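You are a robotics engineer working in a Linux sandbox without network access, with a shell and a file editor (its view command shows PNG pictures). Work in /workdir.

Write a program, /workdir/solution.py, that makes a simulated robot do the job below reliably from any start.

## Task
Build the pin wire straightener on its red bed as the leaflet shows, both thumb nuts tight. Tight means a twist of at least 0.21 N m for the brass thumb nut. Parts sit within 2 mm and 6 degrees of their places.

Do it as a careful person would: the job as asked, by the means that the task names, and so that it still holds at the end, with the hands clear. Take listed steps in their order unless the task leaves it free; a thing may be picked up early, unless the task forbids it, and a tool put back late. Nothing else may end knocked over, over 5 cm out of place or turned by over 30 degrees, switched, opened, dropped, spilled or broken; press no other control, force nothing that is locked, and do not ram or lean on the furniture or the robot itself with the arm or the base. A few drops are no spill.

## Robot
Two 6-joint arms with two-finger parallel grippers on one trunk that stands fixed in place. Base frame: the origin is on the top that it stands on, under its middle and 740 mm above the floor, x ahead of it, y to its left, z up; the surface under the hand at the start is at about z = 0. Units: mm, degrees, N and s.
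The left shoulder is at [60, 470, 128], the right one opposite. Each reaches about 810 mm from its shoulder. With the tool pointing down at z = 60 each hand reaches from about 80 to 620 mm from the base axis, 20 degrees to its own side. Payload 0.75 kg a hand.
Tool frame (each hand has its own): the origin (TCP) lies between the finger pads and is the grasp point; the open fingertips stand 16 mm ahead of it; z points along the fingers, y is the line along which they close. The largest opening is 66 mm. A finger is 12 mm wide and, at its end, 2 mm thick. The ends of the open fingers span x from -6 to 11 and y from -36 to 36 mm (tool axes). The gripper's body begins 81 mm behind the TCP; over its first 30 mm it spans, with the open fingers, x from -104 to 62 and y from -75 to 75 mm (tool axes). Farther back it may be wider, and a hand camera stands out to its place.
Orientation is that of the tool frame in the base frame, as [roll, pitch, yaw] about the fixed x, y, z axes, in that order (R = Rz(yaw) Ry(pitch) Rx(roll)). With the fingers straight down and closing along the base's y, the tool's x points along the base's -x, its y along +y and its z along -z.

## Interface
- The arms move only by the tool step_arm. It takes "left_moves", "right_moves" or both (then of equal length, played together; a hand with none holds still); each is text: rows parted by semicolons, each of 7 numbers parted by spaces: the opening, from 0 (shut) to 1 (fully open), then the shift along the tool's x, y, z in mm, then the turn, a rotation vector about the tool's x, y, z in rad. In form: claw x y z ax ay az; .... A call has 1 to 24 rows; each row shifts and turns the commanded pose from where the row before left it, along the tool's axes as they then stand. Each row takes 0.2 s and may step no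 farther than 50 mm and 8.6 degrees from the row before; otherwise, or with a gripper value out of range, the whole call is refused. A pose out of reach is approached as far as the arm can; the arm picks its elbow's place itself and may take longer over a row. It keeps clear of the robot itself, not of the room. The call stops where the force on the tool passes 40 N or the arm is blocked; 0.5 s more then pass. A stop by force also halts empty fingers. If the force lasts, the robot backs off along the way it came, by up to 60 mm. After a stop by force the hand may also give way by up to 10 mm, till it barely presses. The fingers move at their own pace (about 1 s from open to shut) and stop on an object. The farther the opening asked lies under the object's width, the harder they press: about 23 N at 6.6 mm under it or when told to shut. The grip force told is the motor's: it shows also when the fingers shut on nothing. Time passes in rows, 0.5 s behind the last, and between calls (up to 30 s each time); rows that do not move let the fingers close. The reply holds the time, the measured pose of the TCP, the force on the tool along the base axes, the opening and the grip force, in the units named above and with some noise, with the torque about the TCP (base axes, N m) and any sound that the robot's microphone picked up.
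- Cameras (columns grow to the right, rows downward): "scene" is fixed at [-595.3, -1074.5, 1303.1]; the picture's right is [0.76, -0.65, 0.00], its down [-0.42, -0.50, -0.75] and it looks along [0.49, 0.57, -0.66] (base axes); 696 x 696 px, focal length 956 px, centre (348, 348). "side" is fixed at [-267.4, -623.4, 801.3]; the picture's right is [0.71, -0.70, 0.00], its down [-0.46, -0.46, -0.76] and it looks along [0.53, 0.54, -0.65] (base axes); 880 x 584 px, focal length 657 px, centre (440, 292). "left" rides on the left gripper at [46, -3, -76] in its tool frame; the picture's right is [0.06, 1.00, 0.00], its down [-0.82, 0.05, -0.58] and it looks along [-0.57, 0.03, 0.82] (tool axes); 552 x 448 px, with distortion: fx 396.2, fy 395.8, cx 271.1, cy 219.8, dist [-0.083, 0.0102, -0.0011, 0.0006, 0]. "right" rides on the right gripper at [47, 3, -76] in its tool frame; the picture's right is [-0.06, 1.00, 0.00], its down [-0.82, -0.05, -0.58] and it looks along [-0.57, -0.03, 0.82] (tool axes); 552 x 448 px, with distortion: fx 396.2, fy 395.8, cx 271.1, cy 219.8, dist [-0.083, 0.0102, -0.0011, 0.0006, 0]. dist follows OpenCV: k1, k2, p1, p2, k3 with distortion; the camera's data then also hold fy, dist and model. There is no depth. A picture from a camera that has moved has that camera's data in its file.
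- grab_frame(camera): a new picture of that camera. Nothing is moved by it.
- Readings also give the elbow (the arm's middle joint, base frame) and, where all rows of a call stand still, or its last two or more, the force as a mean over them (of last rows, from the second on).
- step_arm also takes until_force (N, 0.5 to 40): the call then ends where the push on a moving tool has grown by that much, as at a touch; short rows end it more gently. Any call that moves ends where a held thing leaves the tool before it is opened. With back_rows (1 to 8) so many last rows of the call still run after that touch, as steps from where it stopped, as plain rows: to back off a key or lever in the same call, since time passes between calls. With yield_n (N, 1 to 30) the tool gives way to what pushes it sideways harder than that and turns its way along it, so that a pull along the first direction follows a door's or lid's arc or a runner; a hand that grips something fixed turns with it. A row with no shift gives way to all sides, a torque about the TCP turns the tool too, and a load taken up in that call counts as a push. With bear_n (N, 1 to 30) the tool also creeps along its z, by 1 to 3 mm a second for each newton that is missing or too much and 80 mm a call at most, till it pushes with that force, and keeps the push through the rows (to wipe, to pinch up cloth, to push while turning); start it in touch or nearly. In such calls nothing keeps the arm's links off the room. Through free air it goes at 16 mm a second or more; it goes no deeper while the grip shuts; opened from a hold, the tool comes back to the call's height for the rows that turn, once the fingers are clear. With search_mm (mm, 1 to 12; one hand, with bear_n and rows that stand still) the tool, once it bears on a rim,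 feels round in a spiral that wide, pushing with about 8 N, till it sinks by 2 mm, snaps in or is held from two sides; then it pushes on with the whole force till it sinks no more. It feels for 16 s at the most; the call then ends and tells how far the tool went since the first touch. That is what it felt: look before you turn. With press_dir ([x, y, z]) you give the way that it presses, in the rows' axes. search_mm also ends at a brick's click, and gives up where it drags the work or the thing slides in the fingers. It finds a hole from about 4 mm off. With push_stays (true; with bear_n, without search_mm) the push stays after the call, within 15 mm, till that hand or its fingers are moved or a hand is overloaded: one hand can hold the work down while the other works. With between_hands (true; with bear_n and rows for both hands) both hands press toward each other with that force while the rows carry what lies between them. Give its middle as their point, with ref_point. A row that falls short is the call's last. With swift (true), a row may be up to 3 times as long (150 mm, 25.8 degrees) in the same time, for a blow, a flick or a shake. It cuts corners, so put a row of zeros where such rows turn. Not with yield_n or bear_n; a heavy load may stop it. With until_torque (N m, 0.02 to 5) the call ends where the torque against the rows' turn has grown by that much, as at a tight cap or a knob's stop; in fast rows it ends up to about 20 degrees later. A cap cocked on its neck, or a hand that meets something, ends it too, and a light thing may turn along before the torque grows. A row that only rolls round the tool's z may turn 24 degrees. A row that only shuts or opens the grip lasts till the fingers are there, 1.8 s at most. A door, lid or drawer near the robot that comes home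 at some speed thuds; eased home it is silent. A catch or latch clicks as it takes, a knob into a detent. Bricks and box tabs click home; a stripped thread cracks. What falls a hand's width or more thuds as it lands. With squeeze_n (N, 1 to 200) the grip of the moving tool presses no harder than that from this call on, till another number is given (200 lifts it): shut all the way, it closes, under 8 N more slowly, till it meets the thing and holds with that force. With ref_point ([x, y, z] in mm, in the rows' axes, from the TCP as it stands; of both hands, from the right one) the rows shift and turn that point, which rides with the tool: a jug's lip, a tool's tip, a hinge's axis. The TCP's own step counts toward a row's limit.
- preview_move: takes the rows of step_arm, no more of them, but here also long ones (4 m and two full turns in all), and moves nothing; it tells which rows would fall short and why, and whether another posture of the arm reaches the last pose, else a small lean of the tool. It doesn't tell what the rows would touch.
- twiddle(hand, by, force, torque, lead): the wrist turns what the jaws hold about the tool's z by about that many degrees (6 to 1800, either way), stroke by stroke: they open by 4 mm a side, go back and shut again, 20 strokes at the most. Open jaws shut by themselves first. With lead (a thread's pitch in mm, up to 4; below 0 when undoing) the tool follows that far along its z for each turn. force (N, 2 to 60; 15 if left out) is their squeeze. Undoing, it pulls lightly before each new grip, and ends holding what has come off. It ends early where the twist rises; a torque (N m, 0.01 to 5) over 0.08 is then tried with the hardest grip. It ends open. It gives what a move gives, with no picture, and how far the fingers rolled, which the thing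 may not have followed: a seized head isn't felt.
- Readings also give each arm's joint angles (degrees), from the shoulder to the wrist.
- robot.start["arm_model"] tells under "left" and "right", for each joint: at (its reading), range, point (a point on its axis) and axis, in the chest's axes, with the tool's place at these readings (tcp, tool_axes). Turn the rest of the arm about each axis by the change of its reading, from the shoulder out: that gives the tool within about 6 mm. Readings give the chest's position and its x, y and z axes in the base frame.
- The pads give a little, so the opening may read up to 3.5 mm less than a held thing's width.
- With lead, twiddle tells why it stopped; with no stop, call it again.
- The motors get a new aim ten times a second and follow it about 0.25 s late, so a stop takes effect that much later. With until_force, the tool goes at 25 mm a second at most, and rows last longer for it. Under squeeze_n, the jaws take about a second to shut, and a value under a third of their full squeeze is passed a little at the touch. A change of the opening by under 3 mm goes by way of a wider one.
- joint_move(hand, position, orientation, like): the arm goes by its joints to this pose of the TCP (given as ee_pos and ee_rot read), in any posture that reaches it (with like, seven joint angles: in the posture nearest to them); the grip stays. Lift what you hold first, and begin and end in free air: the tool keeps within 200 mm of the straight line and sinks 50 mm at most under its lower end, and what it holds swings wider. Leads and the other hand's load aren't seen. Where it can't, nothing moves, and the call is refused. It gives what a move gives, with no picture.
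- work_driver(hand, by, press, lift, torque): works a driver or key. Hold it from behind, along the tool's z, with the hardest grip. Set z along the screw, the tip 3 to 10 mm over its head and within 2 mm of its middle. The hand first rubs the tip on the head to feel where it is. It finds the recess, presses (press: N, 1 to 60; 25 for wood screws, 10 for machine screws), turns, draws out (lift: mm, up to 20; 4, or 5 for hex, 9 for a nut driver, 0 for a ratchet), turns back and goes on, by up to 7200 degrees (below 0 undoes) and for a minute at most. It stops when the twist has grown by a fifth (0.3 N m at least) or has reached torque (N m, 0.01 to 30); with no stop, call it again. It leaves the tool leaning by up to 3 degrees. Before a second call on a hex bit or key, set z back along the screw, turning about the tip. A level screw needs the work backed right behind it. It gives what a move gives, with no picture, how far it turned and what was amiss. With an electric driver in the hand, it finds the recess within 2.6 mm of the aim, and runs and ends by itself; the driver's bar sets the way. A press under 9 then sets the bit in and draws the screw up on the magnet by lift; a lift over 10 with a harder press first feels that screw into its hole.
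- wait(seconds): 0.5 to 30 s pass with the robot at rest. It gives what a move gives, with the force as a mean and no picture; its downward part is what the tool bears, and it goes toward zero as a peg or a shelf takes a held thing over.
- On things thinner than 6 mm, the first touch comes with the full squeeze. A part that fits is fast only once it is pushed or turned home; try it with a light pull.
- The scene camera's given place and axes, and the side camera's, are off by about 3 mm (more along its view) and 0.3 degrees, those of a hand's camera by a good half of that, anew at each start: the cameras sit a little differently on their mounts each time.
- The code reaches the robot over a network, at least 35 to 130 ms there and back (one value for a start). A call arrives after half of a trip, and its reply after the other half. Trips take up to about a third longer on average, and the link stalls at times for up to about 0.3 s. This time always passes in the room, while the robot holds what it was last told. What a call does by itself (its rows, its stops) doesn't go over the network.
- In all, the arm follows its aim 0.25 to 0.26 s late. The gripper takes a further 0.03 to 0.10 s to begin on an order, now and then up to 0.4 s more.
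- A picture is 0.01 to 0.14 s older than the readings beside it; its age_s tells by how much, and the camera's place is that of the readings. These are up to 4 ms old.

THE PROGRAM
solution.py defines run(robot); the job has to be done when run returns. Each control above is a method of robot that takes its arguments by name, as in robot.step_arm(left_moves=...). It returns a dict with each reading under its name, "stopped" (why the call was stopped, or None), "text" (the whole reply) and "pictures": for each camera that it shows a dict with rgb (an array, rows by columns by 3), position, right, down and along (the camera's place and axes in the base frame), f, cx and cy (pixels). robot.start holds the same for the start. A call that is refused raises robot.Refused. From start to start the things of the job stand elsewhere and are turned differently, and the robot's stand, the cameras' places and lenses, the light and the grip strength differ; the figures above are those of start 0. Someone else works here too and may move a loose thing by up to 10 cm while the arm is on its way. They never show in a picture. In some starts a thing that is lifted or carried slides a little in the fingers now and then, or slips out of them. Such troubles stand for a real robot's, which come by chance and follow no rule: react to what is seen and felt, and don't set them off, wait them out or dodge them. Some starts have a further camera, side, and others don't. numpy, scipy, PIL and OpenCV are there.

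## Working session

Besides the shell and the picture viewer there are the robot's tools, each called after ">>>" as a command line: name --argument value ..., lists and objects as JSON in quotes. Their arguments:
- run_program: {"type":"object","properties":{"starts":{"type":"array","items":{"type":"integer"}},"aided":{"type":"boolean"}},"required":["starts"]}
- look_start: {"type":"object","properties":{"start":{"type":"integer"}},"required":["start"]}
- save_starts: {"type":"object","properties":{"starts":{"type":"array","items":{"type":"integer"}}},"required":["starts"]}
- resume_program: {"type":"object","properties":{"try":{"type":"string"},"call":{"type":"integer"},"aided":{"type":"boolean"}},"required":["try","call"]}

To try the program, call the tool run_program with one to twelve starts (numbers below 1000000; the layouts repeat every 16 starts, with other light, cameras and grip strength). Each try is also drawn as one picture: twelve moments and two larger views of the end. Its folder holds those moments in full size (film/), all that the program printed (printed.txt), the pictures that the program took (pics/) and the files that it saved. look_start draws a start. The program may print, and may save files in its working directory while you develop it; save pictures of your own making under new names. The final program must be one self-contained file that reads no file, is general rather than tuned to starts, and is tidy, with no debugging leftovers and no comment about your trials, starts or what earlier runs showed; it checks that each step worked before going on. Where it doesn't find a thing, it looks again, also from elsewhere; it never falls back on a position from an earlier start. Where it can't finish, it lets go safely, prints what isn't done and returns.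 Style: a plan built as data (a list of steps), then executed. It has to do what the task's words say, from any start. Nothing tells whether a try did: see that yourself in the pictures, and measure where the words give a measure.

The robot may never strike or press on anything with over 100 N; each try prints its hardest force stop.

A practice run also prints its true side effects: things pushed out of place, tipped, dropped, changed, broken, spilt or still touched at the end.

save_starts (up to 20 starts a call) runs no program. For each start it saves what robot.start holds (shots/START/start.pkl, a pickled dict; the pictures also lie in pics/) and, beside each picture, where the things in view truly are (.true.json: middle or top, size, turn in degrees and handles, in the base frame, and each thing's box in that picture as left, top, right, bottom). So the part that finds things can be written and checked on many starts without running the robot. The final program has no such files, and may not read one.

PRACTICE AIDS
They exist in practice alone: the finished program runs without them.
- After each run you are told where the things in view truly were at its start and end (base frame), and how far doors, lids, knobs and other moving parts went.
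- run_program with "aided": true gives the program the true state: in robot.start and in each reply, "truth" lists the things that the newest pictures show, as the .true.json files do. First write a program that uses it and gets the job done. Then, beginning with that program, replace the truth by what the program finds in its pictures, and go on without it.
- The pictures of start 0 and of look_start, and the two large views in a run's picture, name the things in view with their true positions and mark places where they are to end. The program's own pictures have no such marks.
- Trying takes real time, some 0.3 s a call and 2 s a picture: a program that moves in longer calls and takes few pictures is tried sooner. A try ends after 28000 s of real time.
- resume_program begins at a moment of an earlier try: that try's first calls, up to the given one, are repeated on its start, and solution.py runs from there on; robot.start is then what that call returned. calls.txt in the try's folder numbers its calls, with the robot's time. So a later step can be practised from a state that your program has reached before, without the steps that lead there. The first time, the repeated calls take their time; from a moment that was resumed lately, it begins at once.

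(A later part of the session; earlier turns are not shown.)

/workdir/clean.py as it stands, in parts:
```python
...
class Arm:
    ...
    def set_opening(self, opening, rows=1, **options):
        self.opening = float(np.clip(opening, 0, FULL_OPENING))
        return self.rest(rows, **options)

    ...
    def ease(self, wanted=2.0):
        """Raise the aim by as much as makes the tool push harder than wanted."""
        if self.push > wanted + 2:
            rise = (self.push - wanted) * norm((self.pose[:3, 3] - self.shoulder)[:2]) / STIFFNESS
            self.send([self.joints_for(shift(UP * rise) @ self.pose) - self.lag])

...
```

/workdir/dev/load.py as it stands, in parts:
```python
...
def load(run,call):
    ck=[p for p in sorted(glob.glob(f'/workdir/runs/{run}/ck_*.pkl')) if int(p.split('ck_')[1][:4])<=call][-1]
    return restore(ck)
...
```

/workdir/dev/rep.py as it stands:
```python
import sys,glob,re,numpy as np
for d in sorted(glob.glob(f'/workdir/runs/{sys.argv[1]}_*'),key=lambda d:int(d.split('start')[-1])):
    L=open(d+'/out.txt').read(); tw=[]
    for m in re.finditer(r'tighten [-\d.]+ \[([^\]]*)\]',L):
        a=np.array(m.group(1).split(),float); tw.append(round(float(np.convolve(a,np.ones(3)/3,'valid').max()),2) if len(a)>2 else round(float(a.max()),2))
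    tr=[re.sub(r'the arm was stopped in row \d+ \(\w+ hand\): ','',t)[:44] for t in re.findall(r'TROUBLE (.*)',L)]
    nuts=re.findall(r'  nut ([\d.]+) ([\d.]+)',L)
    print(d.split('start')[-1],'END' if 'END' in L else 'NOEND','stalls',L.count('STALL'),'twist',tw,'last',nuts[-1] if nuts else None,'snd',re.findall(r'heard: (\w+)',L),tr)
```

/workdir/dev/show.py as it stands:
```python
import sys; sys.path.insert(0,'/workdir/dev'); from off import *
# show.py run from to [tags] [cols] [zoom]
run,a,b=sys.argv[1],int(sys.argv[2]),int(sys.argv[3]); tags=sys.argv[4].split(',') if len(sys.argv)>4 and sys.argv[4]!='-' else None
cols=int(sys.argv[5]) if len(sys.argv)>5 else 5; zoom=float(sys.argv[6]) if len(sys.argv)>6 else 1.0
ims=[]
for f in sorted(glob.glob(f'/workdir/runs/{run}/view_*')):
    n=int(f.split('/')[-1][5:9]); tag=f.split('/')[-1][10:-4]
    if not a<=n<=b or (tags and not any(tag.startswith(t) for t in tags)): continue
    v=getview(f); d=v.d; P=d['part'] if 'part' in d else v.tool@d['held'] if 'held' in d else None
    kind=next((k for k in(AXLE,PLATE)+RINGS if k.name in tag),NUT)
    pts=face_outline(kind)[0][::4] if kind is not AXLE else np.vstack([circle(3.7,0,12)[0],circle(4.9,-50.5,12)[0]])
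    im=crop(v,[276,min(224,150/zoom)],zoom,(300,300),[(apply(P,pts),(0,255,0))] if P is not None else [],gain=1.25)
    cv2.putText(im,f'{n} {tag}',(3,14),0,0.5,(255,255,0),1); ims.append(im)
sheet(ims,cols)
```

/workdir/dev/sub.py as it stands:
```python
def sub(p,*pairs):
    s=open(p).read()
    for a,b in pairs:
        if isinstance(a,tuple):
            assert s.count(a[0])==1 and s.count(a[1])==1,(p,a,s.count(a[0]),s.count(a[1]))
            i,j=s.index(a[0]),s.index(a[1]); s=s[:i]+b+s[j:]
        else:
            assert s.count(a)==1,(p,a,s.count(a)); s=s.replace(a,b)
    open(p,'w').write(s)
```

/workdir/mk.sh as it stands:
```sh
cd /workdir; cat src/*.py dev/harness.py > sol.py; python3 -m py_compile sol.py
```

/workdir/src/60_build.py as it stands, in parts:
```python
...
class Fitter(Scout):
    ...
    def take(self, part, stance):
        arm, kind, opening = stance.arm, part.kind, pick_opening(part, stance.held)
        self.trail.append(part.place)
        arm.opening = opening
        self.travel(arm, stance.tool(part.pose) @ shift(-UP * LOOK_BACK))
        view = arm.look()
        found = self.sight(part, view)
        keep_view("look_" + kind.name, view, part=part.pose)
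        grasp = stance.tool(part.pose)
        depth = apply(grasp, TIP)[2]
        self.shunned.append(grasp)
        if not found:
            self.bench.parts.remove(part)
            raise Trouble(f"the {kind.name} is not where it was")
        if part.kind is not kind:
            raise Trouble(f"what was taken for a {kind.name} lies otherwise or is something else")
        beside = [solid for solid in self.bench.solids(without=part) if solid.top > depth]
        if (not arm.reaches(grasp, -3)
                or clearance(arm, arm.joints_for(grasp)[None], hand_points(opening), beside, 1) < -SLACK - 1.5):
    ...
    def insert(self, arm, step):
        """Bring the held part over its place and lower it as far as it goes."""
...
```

>>> run_program --starts '[81,82,83,84,87,88,91,93,94,96]' --aided true

```text
start 81: the program ran to its end; ended at 1484 s after 1246 calls; force stops 0; side effects: none; picture: runs/027_start81/film.png
truly, at the start (base frame, mm): roller axle middle [330.0, 324.0, 34.0], turned -90.0 degrees; brass spacer middle [271.0, 144.0, 5.0], turned -109.0 degrees; grooved roller middle [101.0, -238.0, 9.0], turned 156.0 degrees; roller axle middle [330.0, 282.0, 34.0], turned -90.0 degrees; brass spacer middle [422.0, 221.0, 5.0], turned -99.0 degrees; grooved roller middle [378.0, -128.0, 9.0], turned -108.0 degrees; roller axle middle [330.0, 240.0, 34.0], turned -90.0 degrees; brass spacer middle [521.0, 268.0, 5.0], turned 171.0 degrees; grooved roller middle [156.0, -25.0, 9.0], turned -124.0 degrees; roller axle middle [330.0, 198.0, 34.0], turned -90.0 degrees; brass spacer middle [192.0, 63.0, 5.0], turned 156.0 degrees; grooved roller middle [207.0, -452.0, 9.0], turned 40.0 degrees; roller axle middle [330.0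, 156.0, 34.0], turned -90.0 degrees; brass spacer middle [217.0, 170.0, 5.0], turned -12.0 degrees; grooved roller middle [163.0, -156.0, 9.0], turned 146.0 degrees; black bridge plate middle [350.0, -330.0, 21.0], turned -90.0 degrees
truly, at the end (base frame, mm): roller axle middle [298.0, 16.0, 32.0], turned -127.0 degrees; brass spacer middle [262.0, -68.0, 25.0], turned -153.0 degrees; grooved roller middle [298.0, -96.0, 38.0], turned 179.0 degrees; roller axle middle [263.0, -12.0, 32.0], turned -137.0 degrees; brass spacer middle [262.0, -12.0, 25.0], turned -106.0 degrees; grooved roller middle [298.0, -40.0, 38.0], turned -180.0 degrees; roller axle middle [298.0, -40.0, 32.0], turned -143.0 degrees; brass spacer middle [298.0, 16.0, 25.0], turned 135.0 degrees; grooved roller middle [262.0, -68.0, 38.0], turned 176.0 degrees; roller axle middle [263.0, -68.0, 32.0], turned 0.0 degrees; brass spacer middle [298.0, -96.0, 25.0], turned 141.0 degrees; grooved roller middle [297.0, 16.0, 38.0], turned -102.0 degrees; roller axle middle [298.0, -96.0, 32.0], turned -33.0 degrees; brass spacer middle [298.0, -40.0, 25.0], turned 42.0 degrees; grooved roller middle [262.0, -12.0, 38.0], turned 71.0 degrees; black bridge plate middle [281.0, -40.0, 51.0], turned -90.0 degrees

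start 82: the program ran to its end; ended at 1679 s after 1419 calls; force stops 0; side effects: none; picture: runs/027_start82/film.png
truly, at the start (base frame, mm): roller axle middle [380.0, 424.0, 34.0], turned -90.0 degrees; brass spacer middle [256.0, 493.0, 5.0], turned -143.0 degrees; grooved roller middle [262.0, 201.0, 9.0], turned -12.0 degrees; roller axle middle [380.0, 382.0, 34.0], turned -90.0 degrees; brass spacer middle [458.0, 102.0, 5.0], turned 75.0 degrees; grooved roller middle [279.0, -152.0, 9.0], turned 108.0 degrees; roller axle middle [380.0, 340.0, 34.0], turned -90.0 degrees; brass spacer middle [251.0, -41.0, 5.0], turned -76.0 degrees; grooved roller middle [241.0, -311.0, 9.0], turned 168.0 degrees; roller axle middle [380.0, 298.0, 34.0], turned -90.0 degrees; brass spacer middle [459.0, 47.0, 5.0], turned -143.0 degrees; grooved roller middle [181.0, -13.0, 9.0], turned 26.0 degrees; roller axle middle [380.0, 256.0, 34.0], turned -90.0 degrees; brass spacer middle [108.0, 204.0, 5.0], turned -74.0 degrees; grooved roller middle [305.0, -219.0, 9.0], turned -86.0 degrees; black bridge plate middle [400.0, -230.0, 21.0], turned -90.0 degrees
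truly, at the end (base frame, mm): roller axle middle [348.0, 116.0, 32.0], turned -130.0 degrees; brass spacer middle [347.0, 116.0, 25.0], turned 173.0 degrees; grooved roller middle [347.0, 60.0, 38.0], turned 33.0 degrees; roller axle middle [313.0, 88.0, 32.0], turned -124.0 degrees; brass spacer middle [348.0, 60.0, 25.0], turned 78.0 degrees; grooved roller middle [313.0, 88.0, 38.0], turned 168.0 degrees; roller axle middle [348.0, 60.0, 32.0], turned -124.0 degrees; brass spacer middle [347.0, 4.0, 25.0], turned -109.0 degrees; grooved roller middle [347.0, 116.0, 38.0], turned -6.0 degrees; roller axle middle [313.0, 32.0, 32.0], turned -121.0 degrees; brass spacer middle [312.0, 32.0, 25.0], turned -151.0 degrees; grooved roller middle [312.0, 32.0, 38.0], turned 115.0 degrees; roller axle middle [347.0, 4.0, 32.0], turned -123.0 degrees; brass spacer middle [313.0, 88.0, 25.0], turned -51.0 degrees; grooved roller middle [347.0, 4.0, 38.0], turned 129.0 degrees; black bridge plate middle [331.0, 60.0, 51.0], turned -90.0 degrees

start 83: the program ran to its end; ended at 1639 s after 1412 calls; force stops 1, the hardest at 40 N; side effects: none; picture: runs/027_start83/film.png
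truly, at the start (base frame, mm): roller axle middle [380.0, 324.0, 34.0], turned -90.0 degrees; brass spacer middle [410.0, -45.0, 5.0], turned 67.0 degrees; grooved roller middle [247.0, -90.0, 9.0], turned 65.0 degrees; roller axle middle [380.0, 282.0, 34.0], turned -90.0 degrees; brass spacer middle [323.0, 200.0, 5.0], turned -126.0 degrees; grooved roller middle [129.0, -172.0, 9.0], turned -170.0 degrees; roller axle middle [380.0, 240.0, 34.0], turned -90.0 degrees; brass spacer middle [238.0, 303.0, 5.0], turned 29.0 degrees; grooved roller middle [421.0, -102.0, 9.0], turned 57.0 degrees; roller axle middle [380.0, 198.0, 34.0], turned -90.0 degrees; brass spacer middle [263.0, 53.0, 5.0], turned -25.0 degrees; grooved roller middle [541.0, -357.0, 9.0], turned -178.0 degrees; roller axle middle [380.0, 156.0, 34.0], turned -90.0 degrees; brass spacer middle [103.0, 225.0, 5.0], turned -165.0 degrees; grooved roller middle [62.0, -295.0, 9.0], turned -96.0 degrees; black bridge plate middle [400.0, -330.0, 21.0], turned -90.0 degrees
truly, at the end (base frame, mm): roller axle middle [348.0, 16.0, 32.0], turned -122.0 degrees; brass spacer middle [347.0, -96.0, 25.0], turned 98.0 degrees; grooved roller middle [312.0, -67.0, 38.0], turned -2.0 degrees; roller axle middle [313.0, -12.0, 32.0], turned -125.0 degrees; brass spacer middle [348.0, -40.0, 25.0], turned -102.0 degrees; grooved roller middle [313.0, -12.0, 38.0], turned 107.0 degrees; roller axle middle [348.0, -40.0, 32.0], turned -135.0 degrees; brass spacer middle [348.0, 16.0, 25.0], turned 15.0 degrees; grooved roller middle [348.0, -40.0, 38.0], turned 87.0 degrees; roller axle middle [312.0, -68.0, 32.0], turned -147.0 degrees; brass spacer middle [313.0, -68.0, 25.0], turned 29.0 degrees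; grooved roller middle [347.0, -96.0, 38.0], turned -88.0 degrees; roller axle middle [347.0, -96.0, 32.0], turned -157.0 degrees; brass spacer middle [313.0, -12.0, 25.0], turned 92.0 degrees; grooved roller middle [348.0, 16.0, 38.0], turned 105.0 degrees; black bridge plate middle [330.0, -40.0, 51.0], turned -90.0 degrees

start 84: the program ran to its end; ended at 1551 s after 1242 calls; force stops 0; side effects: none; picture: runs/027_start84/film.png
truly, at the start (base frame, mm): roller axle middle [380.0, 374.0, 34.0], turned -90.0 degrees; brass spacer middle [262.0, 135.0, 5.0], turned 112.0 degrees; grooved roller middle [336.0, -408.0, 9.0], turned -85.0 degrees; roller axle middle [380.0, 332.0, 34.0], turned -90.0 degrees; brass spacer middle [115.0, 186.0, 5.0], turned -49.0 degrees; grooved roller middle [241.0, -200.0, 9.0], turned -64.0 degrees; roller axle middle [380.0, 290.0, 34.0], turned -90.0 degrees; brass spacer middle [226.0, 221.0, 5.0], turned -137.0 degrees; grooved roller middle [112.0, -78.0, 9.0], turned -153.0 degrees; roller axle middle [380.0, 248.0, 34.0], turned -90.0 degrees; brass spacer middle [337.0, 230.0, 5.0], turned 16.0 degrees; grooved roller middle [249.0, 25.0, 9.0], turned 130.0 degrees; roller axle middle [380.0, 206.0, 34.0], turned -90.0 degrees; brass spacer middle [306.0, 291.0, 5.0], turned -134.0 degrees; grooved roller middle [314.0, -173.0, 9.0], turned 2.0 degrees; black bridge plate middle [400.0, -280.0, 21.0], turned -90.0 degrees
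truly, at the end (base frame, mm): roller axle middle [347.0, 66.0, 32.0], turned -126.0 degrees; brass spacer middle [348.0, -46.0, 25.0], turned 59.0 degrees; grooved roller middle [347.0, 66.0, 38.0], turned 6.0 degrees; roller axle middle [312.0, 38.0, 32.0], turned -126.0 degrees; brass spacer middle [313.0, 38.0, 25.0], turned -34.0 degrees; grooved roller middle [348.0, -45.0, 38.0], turned -11.0 degrees; roller axle middle [348.0, 10.0, 32.0], turned -74.0 degrees; brass spacer middle [348.0, 10.0, 25.0], turned -135.0 degrees; grooved roller middle [312.0, 38.0, 38.0], turned 179.0 degrees; roller axle middle [312.0, -18.0, 32.0], turned -34.0 degrees; brass spacer middle [313.0, -18.0, 25.0], turned -45.0 degrees; grooved roller middle [348.0, 10.0, 38.0], turned 93.0 degrees; roller axle middle [347.0, -46.0, 32.0], turned -133.0 degrees; brass spacer middle [348.0, 66.0, 25.0], turned -149.0 degrees; grooved roller middle [312.0, -18.0, 38.0], turned -28.0 degrees; black bridge plate middle [330.0, 11.0, 51.0], turned -90.0 degrees

start 87: the program ran to its end; ended at 1494 s after 1261 calls; force stops 0; side effects: none; picture: runs/027_start87/film.png
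truly, at the start (base frame, mm): roller axle middle [330.0, 324.0, 34.0], turned -90.0 degrees; brass spacer middle [398.0, 63.0, 5.0], turned -50.0 degrees; grooved roller middle [412.0, -36.0, 9.0], turned -88.0 degrees; roller axle middle [330.0, 282.0, 34.0], turned -90.0 degrees; brass spacer middle [107.0, 208.0, 5.0], turned -130.0 degrees; grooved roller middle [33.0, -98.0, 9.0], turned 163.0 degrees; roller axle middle [330.0, 240.0, 34.0], turned -90.0 degrees; brass spacer middle [171.0, -104.0, 5.0], turned 59.0 degrees; grooved roller middle [235.0, -273.0, 9.0], turned 117.0 degrees; roller axle middle [330.0, 198.0, 34.0], turned -90.0 degrees; brass spacer middle [272.0, 385.0, 5.0], turned -5.0 degrees; grooved roller middle [389.0, -108.0, 9.0], turned -36.0 degrees; roller axle middle [330.0, 156.0, 34.0], turned -90.0 degrees; brass spacer middle [187.0, -156.0, 5.0], turned -29.0 degrees; grooved roller middle [193.0, -402.0, 9.0], turned -137.0 degrees; black bridge plate middle [350.0, -330.0, 21.0], turned -90.0 degrees
truly, at the end (base frame, mm): roller axle middle [298.0, 16.0, 32.0], turned -117.0 degrees; brass spacer middle [298.0, -40.0, 25.0], turned -50.0 degrees; grooved roller middle [263.0, -68.0, 38.0], turned -126.0 degrees; roller axle middle [263.0, -11.0, 32.0], turned -136.0 degrees; brass spacer middle [263.0, -11.0, 25.0], turned -115.0 degrees; grooved roller middle [263.0, -11.0, 38.0], turned 90.0 degrees; roller axle middle [298.0, -40.0, 32.0], turned -124.0 degrees; brass spacer middle [263.0, -68.0, 25.0], turned 44.0 degrees; grooved roller middle [298.0, -96.0, 38.0], turned 177.0 degrees; roller axle middle [263.0, -68.0, 32.0], turned -26.0 degrees; brass spacer middle [298.0, 16.0, 25.0], turned -43.0 degrees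; grooved roller middle [298.0, -40.0, 38.0], turned -79.0 degrees; roller axle middle [298.0, -96.0, 32.0], turned -82.0 degrees; brass spacer middle [297.0, -96.0, 25.0], turned -37.0 degrees; grooved roller middle [298.0, 16.0, 38.0], turned 51.0 degrees; black bridge plate middle [281.0, -39.0, 51.0], turned -90.0 degrees

start 88: the program ran to its end; ended at 1394 s after 1240 calls; force stops 0; side effects: none; picture: runs/027_start88/film.png
truly, at the start (base frame, mm): roller axle middle [330.0, 324.0, 34.0], turned -90.0 degrees; brass spacer middle [221.0, 92.0, 5.0], turned 177.0 degrees; grooved roller middle [83.0, -337.0, 9.0], turned 152.0 degrees; roller axle middle [330.0, 282.0, 34.0], turned -90.0 degrees; brass spacer middle [205.0, 52.0, 5.0], turned 16.0 degrees; grooved roller middle [190.0, -50.0, 9.0], turned -134.0 degrees; roller axle middle [330.0, 240.0, 34.0], turned -90.0 degrees; brass spacer middle [225.0, 136.0, 5.0], turned -127.0 degrees; grooved roller middle [270.0, -199.0, 9.0], turned -88.0 degrees; roller axle middle [330.0, 198.0, 34.0], turned -90.0 degrees; brass spacer middle [90.0, -117.0, 5.0], turned 168.0 degrees; grooved roller middle [172.0, -371.0, 9.0], turned 86.0 degrees; roller axle middle [330.0, 156.0, 34.0], turned -90.0 degrees; brass spacer middle [144.0, 5.0, 5.0], turned -29.0 degrees; grooved roller middle [359.0, -161.0, 9.0], turned -68.0 degrees; black bridge plate middle [350.0, -330.0, 21.0], turned -90.0 degrees
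truly, at the end (base frame, mm): roller axle middle [297.0, 16.0, 32.0], turned -123.0 degrees; brass spacer middle [297.0, -40.0, 25.0], turned 160.0 degrees; grooved roller middle [297.0, 16.0, 38.0], turned -66.0 degrees; roller axle middle [262.0, -12.0, 32.0], turned -134.0 degrees; brass spacer middle [298.0, -96.0, 25.0], turned 37.0 degrees; grooved roller middle [297.0, -40.0, 38.0], turned 165.0 degrees; roller axle middle [297.0, -40.0, 32.0], turned -134.0 degrees; brass spacer middle [262.0, -12.0, 25.0], turned -118.0 degrees; grooved roller middle [262.0, -68.0, 38.0], turned -170.0 degrees; roller axle middle [262.0, -68.0, 32.0], turned -89.0 degrees; brass spacer middle [298.0, 16.0, 25.0], turned 146.0 degrees; grooved roller middle [297.0, -96.0, 38.0], turned 155.0 degrees; roller axle middle [297.0, -96.0, 32.0], turned -147.0 degrees; brass spacer middle [262.0, -68.0, 25.0], turned -57.0 degrees; grooved roller middle [262.0, -13.0, 38.0], turned -83.0 degrees; black bridge plate middle [279.0, -41.0, 51.0], turned -90.0 degrees

start 91: the program ran to its end; ended at 1675 s after 1381 calls; force stops 0; side effects: none; picture: runs/027_start91/film.png
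truly, at the start (base frame, mm): roller axle middle [330.0, 324.0, 34.0], turned -90.0 degrees; brass spacer middle [150.0, -16.0, 5.0], turned -18.0 degrees; grooved roller middle [407.0, -150.0, 9.0], turned -87.0 degrees; roller axle middle [330.0, 282.0, 34.0], turned -90.0 degrees; brass spacer middle [351.0, 70.0, 5.0], turned -53.0 degrees; grooved roller middle [465.0, -300.0, 9.0], turned -132.0 degrees; roller axle middle [330.0, 240.0, 34.0], turned -90.0 degrees; brass spacer middle [248.0, 232.0, 5.0], turned 55.0 degrees; grooved roller middle [231.0, -328.0, 9.0], turned 58.0 degrees; roller axle middle [330.0, 198.0, 34.0], turned -90.0 degrees; brass spacer middle [199.0, 154.0, 5.0], turned -120.0 degrees; grooved roller middle [155.0, 67.0, 9.0], turned 63.0 degrees; roller axle middle [330.0, 156.0, 34.0], turned -90.0 degrees; brass spacer middle [290.0, 110.0, 5.0], turned -48.0 degrees; grooved roller middle [136.0, -187.0, 9.0], turned 34.0 degrees; black bridge plate middle [350.0, -330.0, 21.0], turned -90.0 degrees
truly, at the end (base frame, mm): roller axle middle [298.0, 16.0, 32.0], turned -124.0 degrees; brass spacer middle [298.0, -96.0, 25.0], turned -40.0 degrees; grooved roller middle [297.0, -40.0, 38.0], turned -146.0 degrees; roller axle middle [262.0, -12.0, 32.0], turned -132.0 degrees; brass spacer middle [262.0, -68.0, 25.0], turned 61.0 degrees; grooved roller middle [298.0, 16.0, 38.0], turned 108.0 degrees; roller axle middle [298.0, -40.0, 32.0], turned -132.0 degrees; brass spacer middle [298.0, 16.0, 25.0], turned 48.0 degrees; grooved roller middle [298.0, -96.0, 38.0], turned 120.0 degrees; roller axle middle [262.0, -68.0, 32.0], turned -79.0 degrees; brass spacer middle [263.0, -12.0, 25.0], turned -112.0 degrees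; grooved roller middle [262.0, -68.0, 38.0], turned 0.0 degrees; roller axle middle [298.0, -96.0, 32.0], turned -147.0 degrees; brass spacer middle [298.0, -40.0, 25.0], turned -102.0 degrees; grooved roller middle [263.0, -13.0, 38.0], turned -48.0 degrees; black bridge plate middle [280.0, -41.0, 51.0], turned -90.0 degrees

start 93: the program ran to its end; ended at 1692 s after 1401 calls; force stops 0; side effects: none; picture: runs/027_start93/film.png
truly, at the start (base frame, mm): roller axle middle [380.0, 574.0, 34.0], turned -90.0 degrees; brass spacer middle [553.0, 441.0, 5.0], turned -59.0 degrees; grooved roller middle [208.0, -190.0, 9.0], turned 19.0 degrees; roller axle middle [380.0, 532.0, 34.0], turned -90.0 degrees; brass spacer middle [280.0, 434.0, 5.0], turned 30.0 degrees; grooved roller middle [326.0, -39.0, 9.0], turned 105.0 degrees; roller axle middle [380.0, 490.0, 34.0], turned -90.0 degrees; brass spacer middle [267.0, 312.0, 5.0], turned -112.0 degrees; grooved roller middle [297.0, -134.0, 9.0], turned -37.0 degrees; roller axle middle [380.0, 448.0, 34.0], turned -90.0 degrees; brass spacer middle [252.0, 494.0, 5.0], turned -41.0 degrees; grooved roller middle [250.0, 109.0, 9.0], turned -22.0 degrees; roller axle middle [380.0, 406.0, 34.0], turned -90.0 degrees; brass spacer middle [445.0, 387.0, 5.0], turned 32.0 degrees; grooved roller middle [45.0, 158.0, 9.0], turned 158.0 degrees; black bridge plate middle [400.0, -80.0, 21.0], turned -90.0 degrees
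truly, at the end (base frame, mm): roller axle middle [348.0, 266.0, 32.0], turned 56.0 degrees; grooved roller middle [348.0, 266.0, 38.0], turned 163.0 degrees; roller axle middle [313.0, 238.0, 32.0], turned 23.0 degrees; brass spacer middle [348.0, 210.0, 25.0], turned -6.0 degrees; grooved roller middle [313.0, 182.0, 38.0], turned 173.0 degrees; roller axle middle [348.0, 210.0, 32.0], turned 139.0 degrees; brass spacer middle [347.0, 154.0, 25.0], turned -177.0 degrees; grooved roller middle [347.0, 154.0, 38.0], turned -142.0 degrees; roller axle middle [313.0, 182.0, 32.0], turned -142.0 degrees; brass spacer middle [313.0, 238.0, 25.0], turned -101.0 degrees; grooved roller middle [347.0, 210.0, 38.0], turned 1.0 degrees; roller axle middle [348.0, 154.0, 32.0], turned -124.0 degrees; brass spacer middle [313.0, 182.0, 25.0], turned 123.0 degrees; grooved roller middle [313.0, 238.0, 38.0], turned -127.0 degrees; black bridge plate middle [331.0, 209.0, 51.0], turned -90.0 degrees; brass thumb nut middle [330.0, 112.0, 62.0], turned 26.0 degrees

start 94: the program ran to its end; ended at 1494 s after 1246 calls; force stops 0; side effects: none; picture: runs/027_start94/film.png
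truly, at the start (base frame, mm): roller axle middle [380.0, 324.0, 34.0], turned -90.0 degrees; brass spacer middle [355.0, 374.0, 5.0], turned 6.0 degrees; grooved roller middle [226.0, -455.0, 9.0], turned -149.0 degrees; roller axle middle [380.0, 282.0, 34.0], turned -90.0 degrees; brass spacer middle [421.0, -185.0, 5.0], turned -118.0 degrees; grooved roller middle [176.0, -282.0, 9.0], turned 17.0 degrees; roller axle middle [380.0, 240.0, 34.0], turned -90.0 degrees; brass spacer middle [156.0, 47.0, 5.0], turned -98.0 degrees; grooved roller middle [217.0, -97.0, 9.0], turned 71.0 degrees; roller axle middle [380.0, 198.0, 34.0], turned -90.0 degrees; brass spacer middle [222.0, 359.0, 5.0], turned -138.0 degrees; grooved roller middle [563.0, -364.0, 9.0], turned 59.0 degrees; roller axle middle [380.0, 156.0, 34.0], turned -90.0 degrees; brass spacer middle [575.0, 232.0, 5.0], turned 5.0 degrees; grooved roller middle [112.0, -79.0, 9.0], turned 68.0 degrees; black bridge plate middle [400.0, -330.0, 21.0], turned -90.0 degrees
truly, at the end (base frame, mm): roller axle middle [347.0, 16.0, 32.0], turned -124.0 degrees; brass spacer middle [347.0, 16.0, 25.0], turned -10.0 degrees; grooved roller middle [347.0, 15.0, 38.0], turned 45.0 degrees; roller axle middle [312.0, -12.0, 32.0], turned -160.0 degrees; brass spacer middle [347.0, -96.0, 25.0], turned -123.0 degrees; grooved roller middle [312.0, -12.0, 38.0], turned -51.0 degrees; roller axle middle [348.0, -40.0, 32.0], turned -136.0 degrees; brass spacer middle [313.0, -68.0, 25.0], turned -105.0 degrees; grooved roller middle [348.0, -40.0, 38.0], turned 3.0 degrees; roller axle middle [313.0, -68.0, 32.0], turned -149.0 degrees; brass spacer middle [313.0, -12.0, 25.0], turned -71.0 degrees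; grooved roller middle [347.0, -96.0, 38.0], turned -33.0 degrees; roller axle middle [347.0, -96.0, 32.0], turned -157.0 degrees; brass spacer middle [348.0, -40.0, 25.0], turned -2.0 degrees; grooved roller middle [313.0, -68.0, 38.0], turned 7.0 degrees; black bridge plate middle [330.0, -40.0, 51.0], turned -90.0 degrees

start 96: the program ran to its end; ended at 1933 s after 1598 calls; force stops 0; side effects: none; picture: runs/027_start96/film.png
truly, at the start (base frame, mm): roller axle middle [330.0, 374.0, 34.0], turned -90.0 degrees; brass spacer middle [195.0, 315.0, 5.0], turned -106.0 degrees; grooved roller middle [185.0, -158.0, 9.0], turned -65.0 degrees; roller axle middle [330.0, 332.0, 34.0], turned -90.0 degrees; brass spacer middle [183.0, 76.0, 5.0], turned -138.0 degrees; grooved roller middle [421.0, -298.0, 9.0], turned 11.0 degrees; roller axle middle [330.0, 290.0, 34.0], turned -90.0 degrees; brass spacer middle [80.0, 233.0, 5.0], turned -74.0 degrees; grooved roller middle [98.0, -321.0, 9.0], turned 170.0 degrees; roller axle middle [330.0, 248.0, 34.0], turned -90.0 degrees; brass spacer middle [271.0, 338.0, 5.0], turned 104.0 degrees; grooved roller middle [218.0, -348.0, 9.0], turned -75.0 degrees; roller axle middle [330.0, 206.0, 34.0], turned -90.0 degrees; brass spacer middle [345.0, 60.0, 5.0], turned -140.0 degrees; grooved roller middle [110.0, -16.0, 9.0], turned 1.0 degrees; black bridge plate middle [350.0, -280.0, 21.0], turned -90.0 degrees
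truly, at the end (base frame, mm): roller axle middle [298.0, 66.0, 32.0], turned -122.0 degrees; brass spacer middle [263.0, 38.0, 25.0], turned -107.0 degrees; grooved roller middle [263.0, -19.0, 38.0], turned -126.0 degrees; roller axle middle [263.0, 38.0, 32.0], turned -126.0 degrees; brass spacer middle [262.0, -18.0, 25.0], turned -123.0 degrees; grooved roller middle [263.0, 38.0, 38.0], turned 111.0 degrees; roller axle middle [297.0, 10.0, 32.0], turned -58.0 degrees; brass spacer middle [297.0, 10.0, 25.0], turned -44.0 degrees; grooved roller middle [298.0, 66.0, 38.0], turned -106.0 degrees; roller axle middle [263.0, -18.0, 32.0], turned -123.0 degrees; brass spacer middle [298.0, 66.0, 25.0], turned 82.0 degrees; roller axle middle [298.0, -46.0, 32.0], turned -89.0 degrees; brass spacer middle [298.0, -46.0, 25.0], turned -12.0 degrees; grooved roller middle [297.0, 10.0, 38.0], turned -58.0 degrees; black bridge plate middle [281.0, 10.0, 51.0], turned -90.0 degrees; brass thumb nut middle [280.0, 108.0, 62.0], turned 45.0 degrees
```

```bash
cd /workdir && cp old/clean_023.py solution.py && ./mk.sh && python3 dev/rep.py 027 | sed "s/'the arm was injected'/inj/g" | cut -c1-480; grep -c INJECT runs/027_*/out.txt | tr '\n' ' '; echo; grep -B14 -A6 "force on the tool passed" runs/027_start83/out.txt | cut -c1-200; grep -n "STEP\|INJECT\|TROUBLE\|check" runs/027_start96/out.txt | sed -n '/roller/,$p' | cut -c1-170
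```

```text
81 END stalls 8 twist [0.39, 0.4] last ('53.59', '0.79') snd ['thud'] [inj, inj, inj]
82 END stalls 11 twist [0.3, 0.37, 0.38] last ('52.46', '0.88') snd ['thud'] [inj, inj, inj, inj, inj]
83 END stalls 2 twist [0.17, 0.33, 0.3, 0.3, 0.3] last ('53.9', '0.93') snd [] [inj, inj, 'the fingers did not close well on the spacer', 'the spacer is not where it was', inj, inj, 'the bridge plate slipped out of the fingers', inj]
84 END stalls 3 twist [0.38, 0.38, 0.38, 0.38] last ('53.47', '0.95') snd [] [inj, inj, inj, 'the held thing left the tool; the commanded ']
87 END stalls 7 twist [0.37, 0.36] last ('53.91', '0.88') snd ['thud'] [inj, inj, 'the fingers did not close well on the axle', 'the fingers did not close well on the axle', 'the fingers did not close well on the axle', inj, 'the thumb nut is not where it was']
88 END stalls 2 twist [0.24, 0.34, 0.38, 0.37] last ('54.2', '0.94') snd [] [inj, inj, 'the fingers did not close well on the spacer', 'the spacer is not where it was', inj, inj, inj]
91 END stalls 0 twist [0.35, 0.34, 0.35, 0.38] last ('54.45', '0.79') snd ['thud'] [inj, inj, inj, inj, 'the held thing left the tool; the commanded ', inj, 'the fingers did not close well on the thumb ', 'there is no room to take the thumb nut that ', 'no hand can bring a thumb nut to its place', 'what was taken for a thumb nut lies otherwis', 'the held thing left the tool; the commanded ']
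93 END stalls 4 twist [0.24, 0.32, 0.34, 0.24, 0.28, 0.38] last ('55.21', '0.76') snd [] [inj, inj, inj, 'the fingers did not close well on the roller', 'the roller is not where it was']
94 END stalls 0 twist [0.38, 0.36] last ('54.77', '0.98') snd ['thud'] [inj, inj, inj, inj, inj, 'the fingers did not close well on the thumb ']
96 END stalls 11 twist [0.16, 0.43, 0.43] last ('54.66', '0.76') snd ['thud', 'thud'] [inj, inj, 'the axle does not show in its place', inj, 'the axle does not go into its place', 'the axle is not where it was', 'the axle slipped out of the fingers', 'the roller is not where it was', 'the held thing left the tool; the commanded ']
runs/027_start81/out.txt:3 runs/027_start82/out.txt:5 runs/027_start83/out.txt:5 runs/027_start84/out.txt:3 runs/027_start87/out.txt:3 runs/027_start88/out.txt:5 runs/027_start91/out.txt:5 runs/027_start93/out.txt:3 runs/027_start94/out.txt:5 runs/027_start96/out.txt:3 
[520 628]    sink [-0.12 -0.18  3.19] [0.9, 0.0, 1.6]
[521 628]    sink [-0.25  0.33  0.28] [-0.5, 0.8, 0.3]
[525 633]   check [-0.1 -0.1  0. ] 0.51
[525 633] STEP put the spacer at (-17.5, 28) on the bed [107.71 223.68   9.  ] 13.88 ('left', 9, 225, 300) None
[525 633]   swing left [113.79 229.75  73.15] 0 0.0 15.2
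[528 638]   sight spacer [108.5  224.96   9.  ] [108.55 224.82   9.  ] 1.0
[529 640]    centre 3.05 10.3 2.0
[530 641]    centre 0.62 4.91 1.4
[531 642]    centre 1.58 1.04 1.8
[532 642]    centre 0.05 0.08 2.3
[533 643]    sink [1.51 1.24 6.43] [0.3, -1.4, 1.5]
[534 644]    sink [-0.02  0.59  2.04] [0.8, 0.5, 1.6]
[535 645]    sink [-0.6  -1.12 -0.18] [0.4, 0.4, 3.3]
[537 647]   grip True 0.4 17.6 [-0.98 -0.17  0.47]
[540 649]     > step_arm {} :: stopped in row 1 (left hand): the force on the tool passed its limit at 40 N (the readings are from after the stop); the commanded pose is now the measured one
[541 652] TROUBLE the fingers did not close well on the spacer
[541 652] STEP put the spacer at (-17.5, 28) on the bed [108.55 224.82   9.  ] 13.95 ('left', 9, 337, 300) None
[541 652]   swing left [100.61 228.11  73.15] 0 -0.6 9.2
[544 658]   sight spacer [108.55 224.82   9.  ] [108.55 224.82   9.  ] 0.0
[544 658] TROUBLE the spacer is not where it was
[544 658] STEP put the spacer at (-17.5, 28) on the bed [163.62 214.05   9.  ] 14.89 ('left', 9, 52, 300) None
859:[1029 1232] STEP put the roller at (17.5, 0) on the bed [110.62 -14.61  18.  ] 12.35 ('left', 0, 315, 0) None
862:[1032 1238] TROUBLE the roller is not where it was
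863:[1032 1238] STEP put the roller at (17.5, 0) on the bed [147.97  41.67  18.  ] 12.35 ('left', 0, 247, 0) None
899:[1075 1284]   check [-0.59  0.13  0.  ] 0.62
900:[1075 1284] STEP put the roller at (-17.5, -28) on the bed [ 186.5  -155.63   18.  ] 10.54 ('right', 0, 67, 7) None
938:[1121 1337]   check [ 0.25 -0.64  0.  ] 0.64
939:[1121 1337] STEP put the roller at (-17.5, 28) on the bed [ 424.22 -294.65   18.  ] 17.45 ('right', 15, 15, 127) None
977:[1167 1389]   check [0.3  0.18 0.  ] 0.66
978:[1167 1389] STEP put the roller at (17.5, -56) on the bed [ 221.75 -345.57   18.  ] 11.04 ('right', 0, 37, 105) None
1012:[1208 1434]   check [0.37 0.19 0.  ] 0.67
1013:[1208 1434] STEP put the roller at (17.5, 56) on the bed [ 101.45 -319.28   18.  ] 21.92 ('right', -24, 67, 225) None
1029:[1225 1458] TROUBLE the arm was stopped in row 10 (right hand): the held thing left the tool; the commanded pose is now the measured one
1033:[1230 1468] STEP put the roller at (17.5, 56) on the bed [ 108.75 -288.34   18.  ] 19.42 ('right', 20, 337, 52) None
1066:[1271 1515]   check [-0.33 -1.06  0.  ] 0.6
1067:[1271 1515] STEP put the bridge plate at (0, 0) on the bed [ 352.92 -279.58   24.  ] 15.17 ('right', 15, 0, 0) None
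1121:[1331 1579]   check [-0.24  0.8  -0.17] 0.63
1122:[1331 1579] STEP put the thumb nut at (0, -98) on the bed [ 176.11 -263.76   17.  ] 9.3 ('right', 0, 60, 60) None
1149:[1366 1615]   check [ 0.5  -0.11  0.  ] 0.72
1222:[1474 1761] STEP put the thumb nut at (0, 98) on the bed [231.21 217.38  17.  ] 9.27 ('left', 0, 300, 300) None
1254:[1515 1807]   check [-0.23  0.22  0.  ] 0.93
```

```bash
cd /workdir && python3 - <<'E'
import pickle,numpy as np
np.set_printoptions(precision=2,suppress=True,linewidth=200)
T=pickle.load(open('runs/027_start83/trace.pkl','rb'))
for t in T:
    if 533<=t['n']<=542: print(t['n'],round(t['t'],1),t['hand'],t['q'],t['aim']-t['q'],t['F'],t['M'],t['w'])
E
grep -B22 -A14 "bridge plate slipped" runs/027_start83/out.txt | cut -c1-190; python3 dev/show.py 027_start83 526 545 - 4 1.0
```

```text
533 643.3 left [-70.08   3.03 132.1  -17.47  41.92  71.62] [-0.23  0.58  0.36  0.06 -0.16 -0.23] [0.3, -1.4, 1.5] [0.08, 0.0, -0.1] 30.8
534 644.1 left [-70.57   4.04 132.15 -17.52  41.12  71.08] [ 0.02  0.14  0.45 -0.25 -0.11  0.31] [0.8, 0.5, 1.6] [0.09, 0.03, -0.05] 30.8
535 645.0 left [-70.62   4.5  132.32 -18.19  40.19  72.08] [ 0.02  0.26  0.44  0.11  0.08 -0.28] [0.4, 0.4, 3.3] [0.05, 0.01, -0.02] 30.8
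536 646.1 left [-70.65   4.54 132.29 -18.14  40.35  71.81] [ 0.06  0.21  0.47 -0.26 -0.41  0.47] [0.1, -0.2, 6.2] [0.07, -0.01, -0.03] 0.4
537 647.3 left [-70.65   4.54 132.29 -18.14  40.35  71.81] [ 0.06  0.21  0.47 -0.2  -0.25  0.2 ] [0.5, 1.1, 7.9] [0.06, -0.03, -0.01] 0.4
538 648.2 left [-70.65   4.54 132.29 -18.14  40.35  71.81] [ 0.06  0.21  0.47 -0.2  -0.25  0.2 ] [0.1, 0.4, 7.7] [0.07, -0.07, 0.01] 0.4
540 649.4 left [-71.3    4.15 132.47 -18.16  42.13  70.92] [ 0.71  0.6   0.29 -0.18 -2.04  1.09] [-0.3, 0.5, -0.3] [0.02, 0.07, -0.03] 24.4
541 651.6 left [-68.42  -5.9  127.73 -14.92  54.21  69.6 ] [ 0.27 -0.37 -0.3   0.02  0.15  0.01] [-1.2, 0.1, -1.8] [-0.07, -0.02, 0.02] 31.4
542 657.0 left [-86.27  -3.96 128.37   7.42  53.48 -73.88] [-0.5  -0.72  0.14  0.55  0.42 -0.54] [-0.5, 0.5, 1.6] [-0.02, 0.03, 0.02] 31.4
[924 1071]    sink [0.8  0.39 3.06] [1.1, 0.2, -0.7]
[925 1072]    sink [-0.28 -0.66  0.33] [1.1, 2.0, -0.8]
[926 1072]    sink [-0.08 -0.09 22.25] [0.4, 0.6, -1.1]
[927 1073]    sink [-1.3  -0.31 16.72] [0.6, -1.0, -0.7]
[928 1074]    sink [ 0.82  0.38 13.28] [-0.2, 0.3, 1.0]
[929 1075]    sink [-0.27  0.65  8.63] [-0.5, 0.4, -0.3]
[930 1076]    sink [ 0.04 -0.09  4.55] [-0.3, -0.3, 0.3]
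[931 1076]    sink [-0.58 -0.35  0.4 ] [-1.5, -3.8, 2.3]
[935 1081]   check [-0.32  0.02  0.  ] 0.53
[935 1081] STEP put the bridge plate at (0, 0) on the bed [ 406.69 -330.77   24.  ] 13.34 ('right', 5, 0, 0) None
[935 1081]   swing right [ 406.69 -334.01   89.6 ] 0 0.0 25.0
[938 1085]   sight bridge plate [ 406.69 -330.77   24.  ] [ 404.92 -330.12   23.62] 0.89
[939 1087]    centre 0.38 10.81 1.5
[940 1088]    centre 0.96 5.02 1.3
[941 1089]    centre 0.61 1.57 1.4
[942 1090]    sink [-0.9  -0.61  5.85] [0.2, -0.7, 1.6]
[943 1090]    sink [-0.21 -0.19  3.46] [1.4, -0.4, 1.2]
[944 1091]    sink [-0.31  0.1   0.06] [0.0, 0.0, 0.7]
[946 1094]   grip True 54.1 21.8 [-0.1   0.11  0.45]
[948 1095]   in hand [ 0.16  0.49 -0.51] 0.91
[949 1098]     > step_arm {} :: stopped in row 7 (right hand): the held thing left the tool; the commanded pose is now the measured one
[950 1100]   SLIP bridge plate [ 407.64 -328.45   82.74]
[950 1100] TROUBLE the bridge plate slipped out of the fingers
[950 1100]   swing right [ 436.92 -252.5   235.  ] 0 0.0 25.0
[954 1109]  search right [ 436.92 -252.5   235.  ] 28.4 []
[954 1109] STEP put the bridge plate at (0, 0) on the bed [ 405.45 -330.52   24.  ] 13.33 ('right', 5, 0, 0) None
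[954 1109]   swing right [ 405.45 -333.76   89.6 ] 0 0.0 25.0
[958 1118]   sight bridge plate [ 405.45 -330.52   24.  ] [ 406.25 -330.36   23.44] 0.89
[959 1121]    centre 1.78 10.59 0.5
[960 1122]    centre 0.9 5.2 1.1
[961 1123]    centre 1.49 1.85 1.4
[962 1124]    sink [-0.04  0.41  6.31] [-0.1, 0.0, 1.2]
[963 1125]    sink [ 0.32 -1.34  3.02] [0.2, 0.2, 1.2]
[964 1126]    sink [ 0.93 -1.09  0.93] [1.1, 0.8, 1.5]
[965 1126]    sink [-0.54 -0.01 -1.27] [0.1, 0.0, 0.9]
[967 1129]   grip True 53.8 21.8 [0.07 0.78 2.06]
[969 1130]   in hand [ 0.19  0.33 -0.48] 0.92
```

View /workdir/v/a.png

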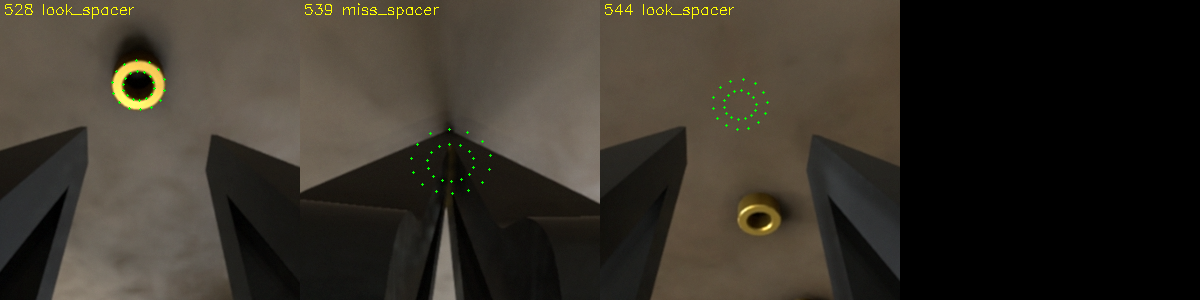

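```bash
cd /workdir && cat > /tmp/e.py <<'E'
import sys; sys.path.insert(0,'dev')
from sub import sub
sub('src/60_build.py',
('''part=part.pose)
            arm.set_opening(opening)
''','''part=part.pose)
            arm.ease(0)
            arm.set_opening(opening)
'''))
E
python3 /tmp/e.py && ./mk.sh && python3 dev/strip.py && cp clean.py solution.py && python3 -m py_compile solution.py && cp clean.py old/clean_028.py && cp -r src old/src_028 && grep -n "LOG\|keep_view\|TRACE\|checkpoint\|traceback\|sys\.\|open(\|truth" solution.py; grep -n "#" solution.py | grep -v "# ---" | cut -c1-150
```

```text
2162 lines; over 120: 0 max 120
unused top ['put', 'tighten']
19:# The kit.  Places are given in the bed's frame, whose origin is on the table under its middle.
26:PITCH, HEAD_HEIGHT = 1.25, 10.0  # of the thumb nuts
31:# The share of the table that belongs to this kit: beyond it are walls and another kit.
43:    grip: float  # how far under the top face the fingertips hold it
44:    face: float = 0.0  # radius of the top face of a round part
64:UPTURNED_NUT = replace(NUT, grip=16, face=8.05, bore=4.55)  # lying on its head, with its collar up
103:MISHAPS = (Trouble, ValueError, cv2.error)  # a fit to a poor picture may also fail in its numbers
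107:# Geometry
181:# Pictures
215:        self.tint = np.ones(3)  # the table's colour in this camera
339:# An arm
343:CAMERA_PLACE = np.array([46.45, 2.8, -76.1])  # in the right tool's frame; the left one mirrors it
346:# How far each joint rests from its aim after turning forward, and after turning back.
349:STIFFNESS = 800.0  # N of push per radian that the aim lies under what the tool touches, as seen from the shoulder
350:# What calibration may find: joint offsets, camera shift and turn, base shift and tilt.
380:    # Kinematics
426:    # Readings
484:    # Motion
576:# Finding the parts
594:        # Each pixel's edge direction as a doubled angle (cosine, sine), faded where the edge is weak.
757:        # A roller's faces mirror the table, so that only their shade sets them off.
859:    # The rim's highlight is cut off at the face's own shade, so that it doesn't pull the middle aside.
924:# Finding the bed, and calibrating the arms on it
989:# What stands on the table, and how far a hand keeps from it
1126:# Choosing how to hold a part
1130:PICK_GAP = 12.0  # how much wider than a part the fingers open
1131:SLACK = 2.5  # how much larger than life the map's solids and the hand's outline may be
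1133:SWING = np.linspace(-40, 50, 10)  # leans that make a quarter turn with the hand clear of the table
1134:HEAVY_REACH = 555.0  # how far out the middle of the hand may be for the shoulder to lift the plate
1154:    # Slanting fingertips that only came as far as a ring's axis would squeeze it out.
1163:    held: np.ndarray  # the part in the tool's frame
1164:    spin: float  # how far a round part is turned about its axis
1199:        # A nearly straight elbow makes fine moves shaky.
1210:        # Leaning more, the fingers hold the plate by their corners alone and it tips.
1213:        # Taken at a slant, a part on its side is stood up by a quarter turn.
1216:        # Where an axle has rolled against something, only its ends are free.
1270:# Getting about, and looking around
1273:# Views of the bed for calibration: yaw off the arm's heading, lean, and the camera's distance.
1290:    # Getting about
1343:            # Near its ends a route may keep as close as they are.
1348:                # A load is carried no higher than it has to be.
1372:    # Looking around
1447:        # An upturned nut looks much like a spacer, and no nut is handled before the spacers are built.
1628:# Taking a part and putting it in its place
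1636:    seat: tuple  # the part's place in the bed's frame
1637:    entry: float  # height of its underside where it first meets the hole, axle, stud or thread
1638:    floor: float  # height of its underside at the end
1661:TOUCH = 5.0  # N by which the push grows when the tool is held up
1662:FREE_PUSH = 3.0  # the most that it reads in free air
1663:# Where to aim beside the believed place when a part doesn't go in: ahead and sideways of the hand.
1666:# The twist to go for, and the least that leaves 0.21 N m after the wrist's friction.
1675:        self.shunned = []  # tool poses from which the present step has gone wrong
1676:        self.trail = []  # places where its part has been
1683:    # Fine moves.  `tool_at` gives the tool's pose for each height of a point on it.
1706:    # Taking
1812:        # Parts that have fallen, or stand on top of something, are in the way of the others.
1863:        # The open fingers stay on both sides of the rim, so that it can't roll away.
1874:    # Putting
1899:                    # Seen from the side, a foot that seems out of line is rather at another height.
1925:                # Touching early means that the part has slid down in the fingers, which looked like a shift.
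2036:        # A part that left the fingers over its place may have fallen into it.
2046:    # The thumb nuts
2092:                # A light push starts the thread.
2094:            # A fast stroke rebounds from its stop, so a nut that is already tight enough only gets a last slow turn.
```

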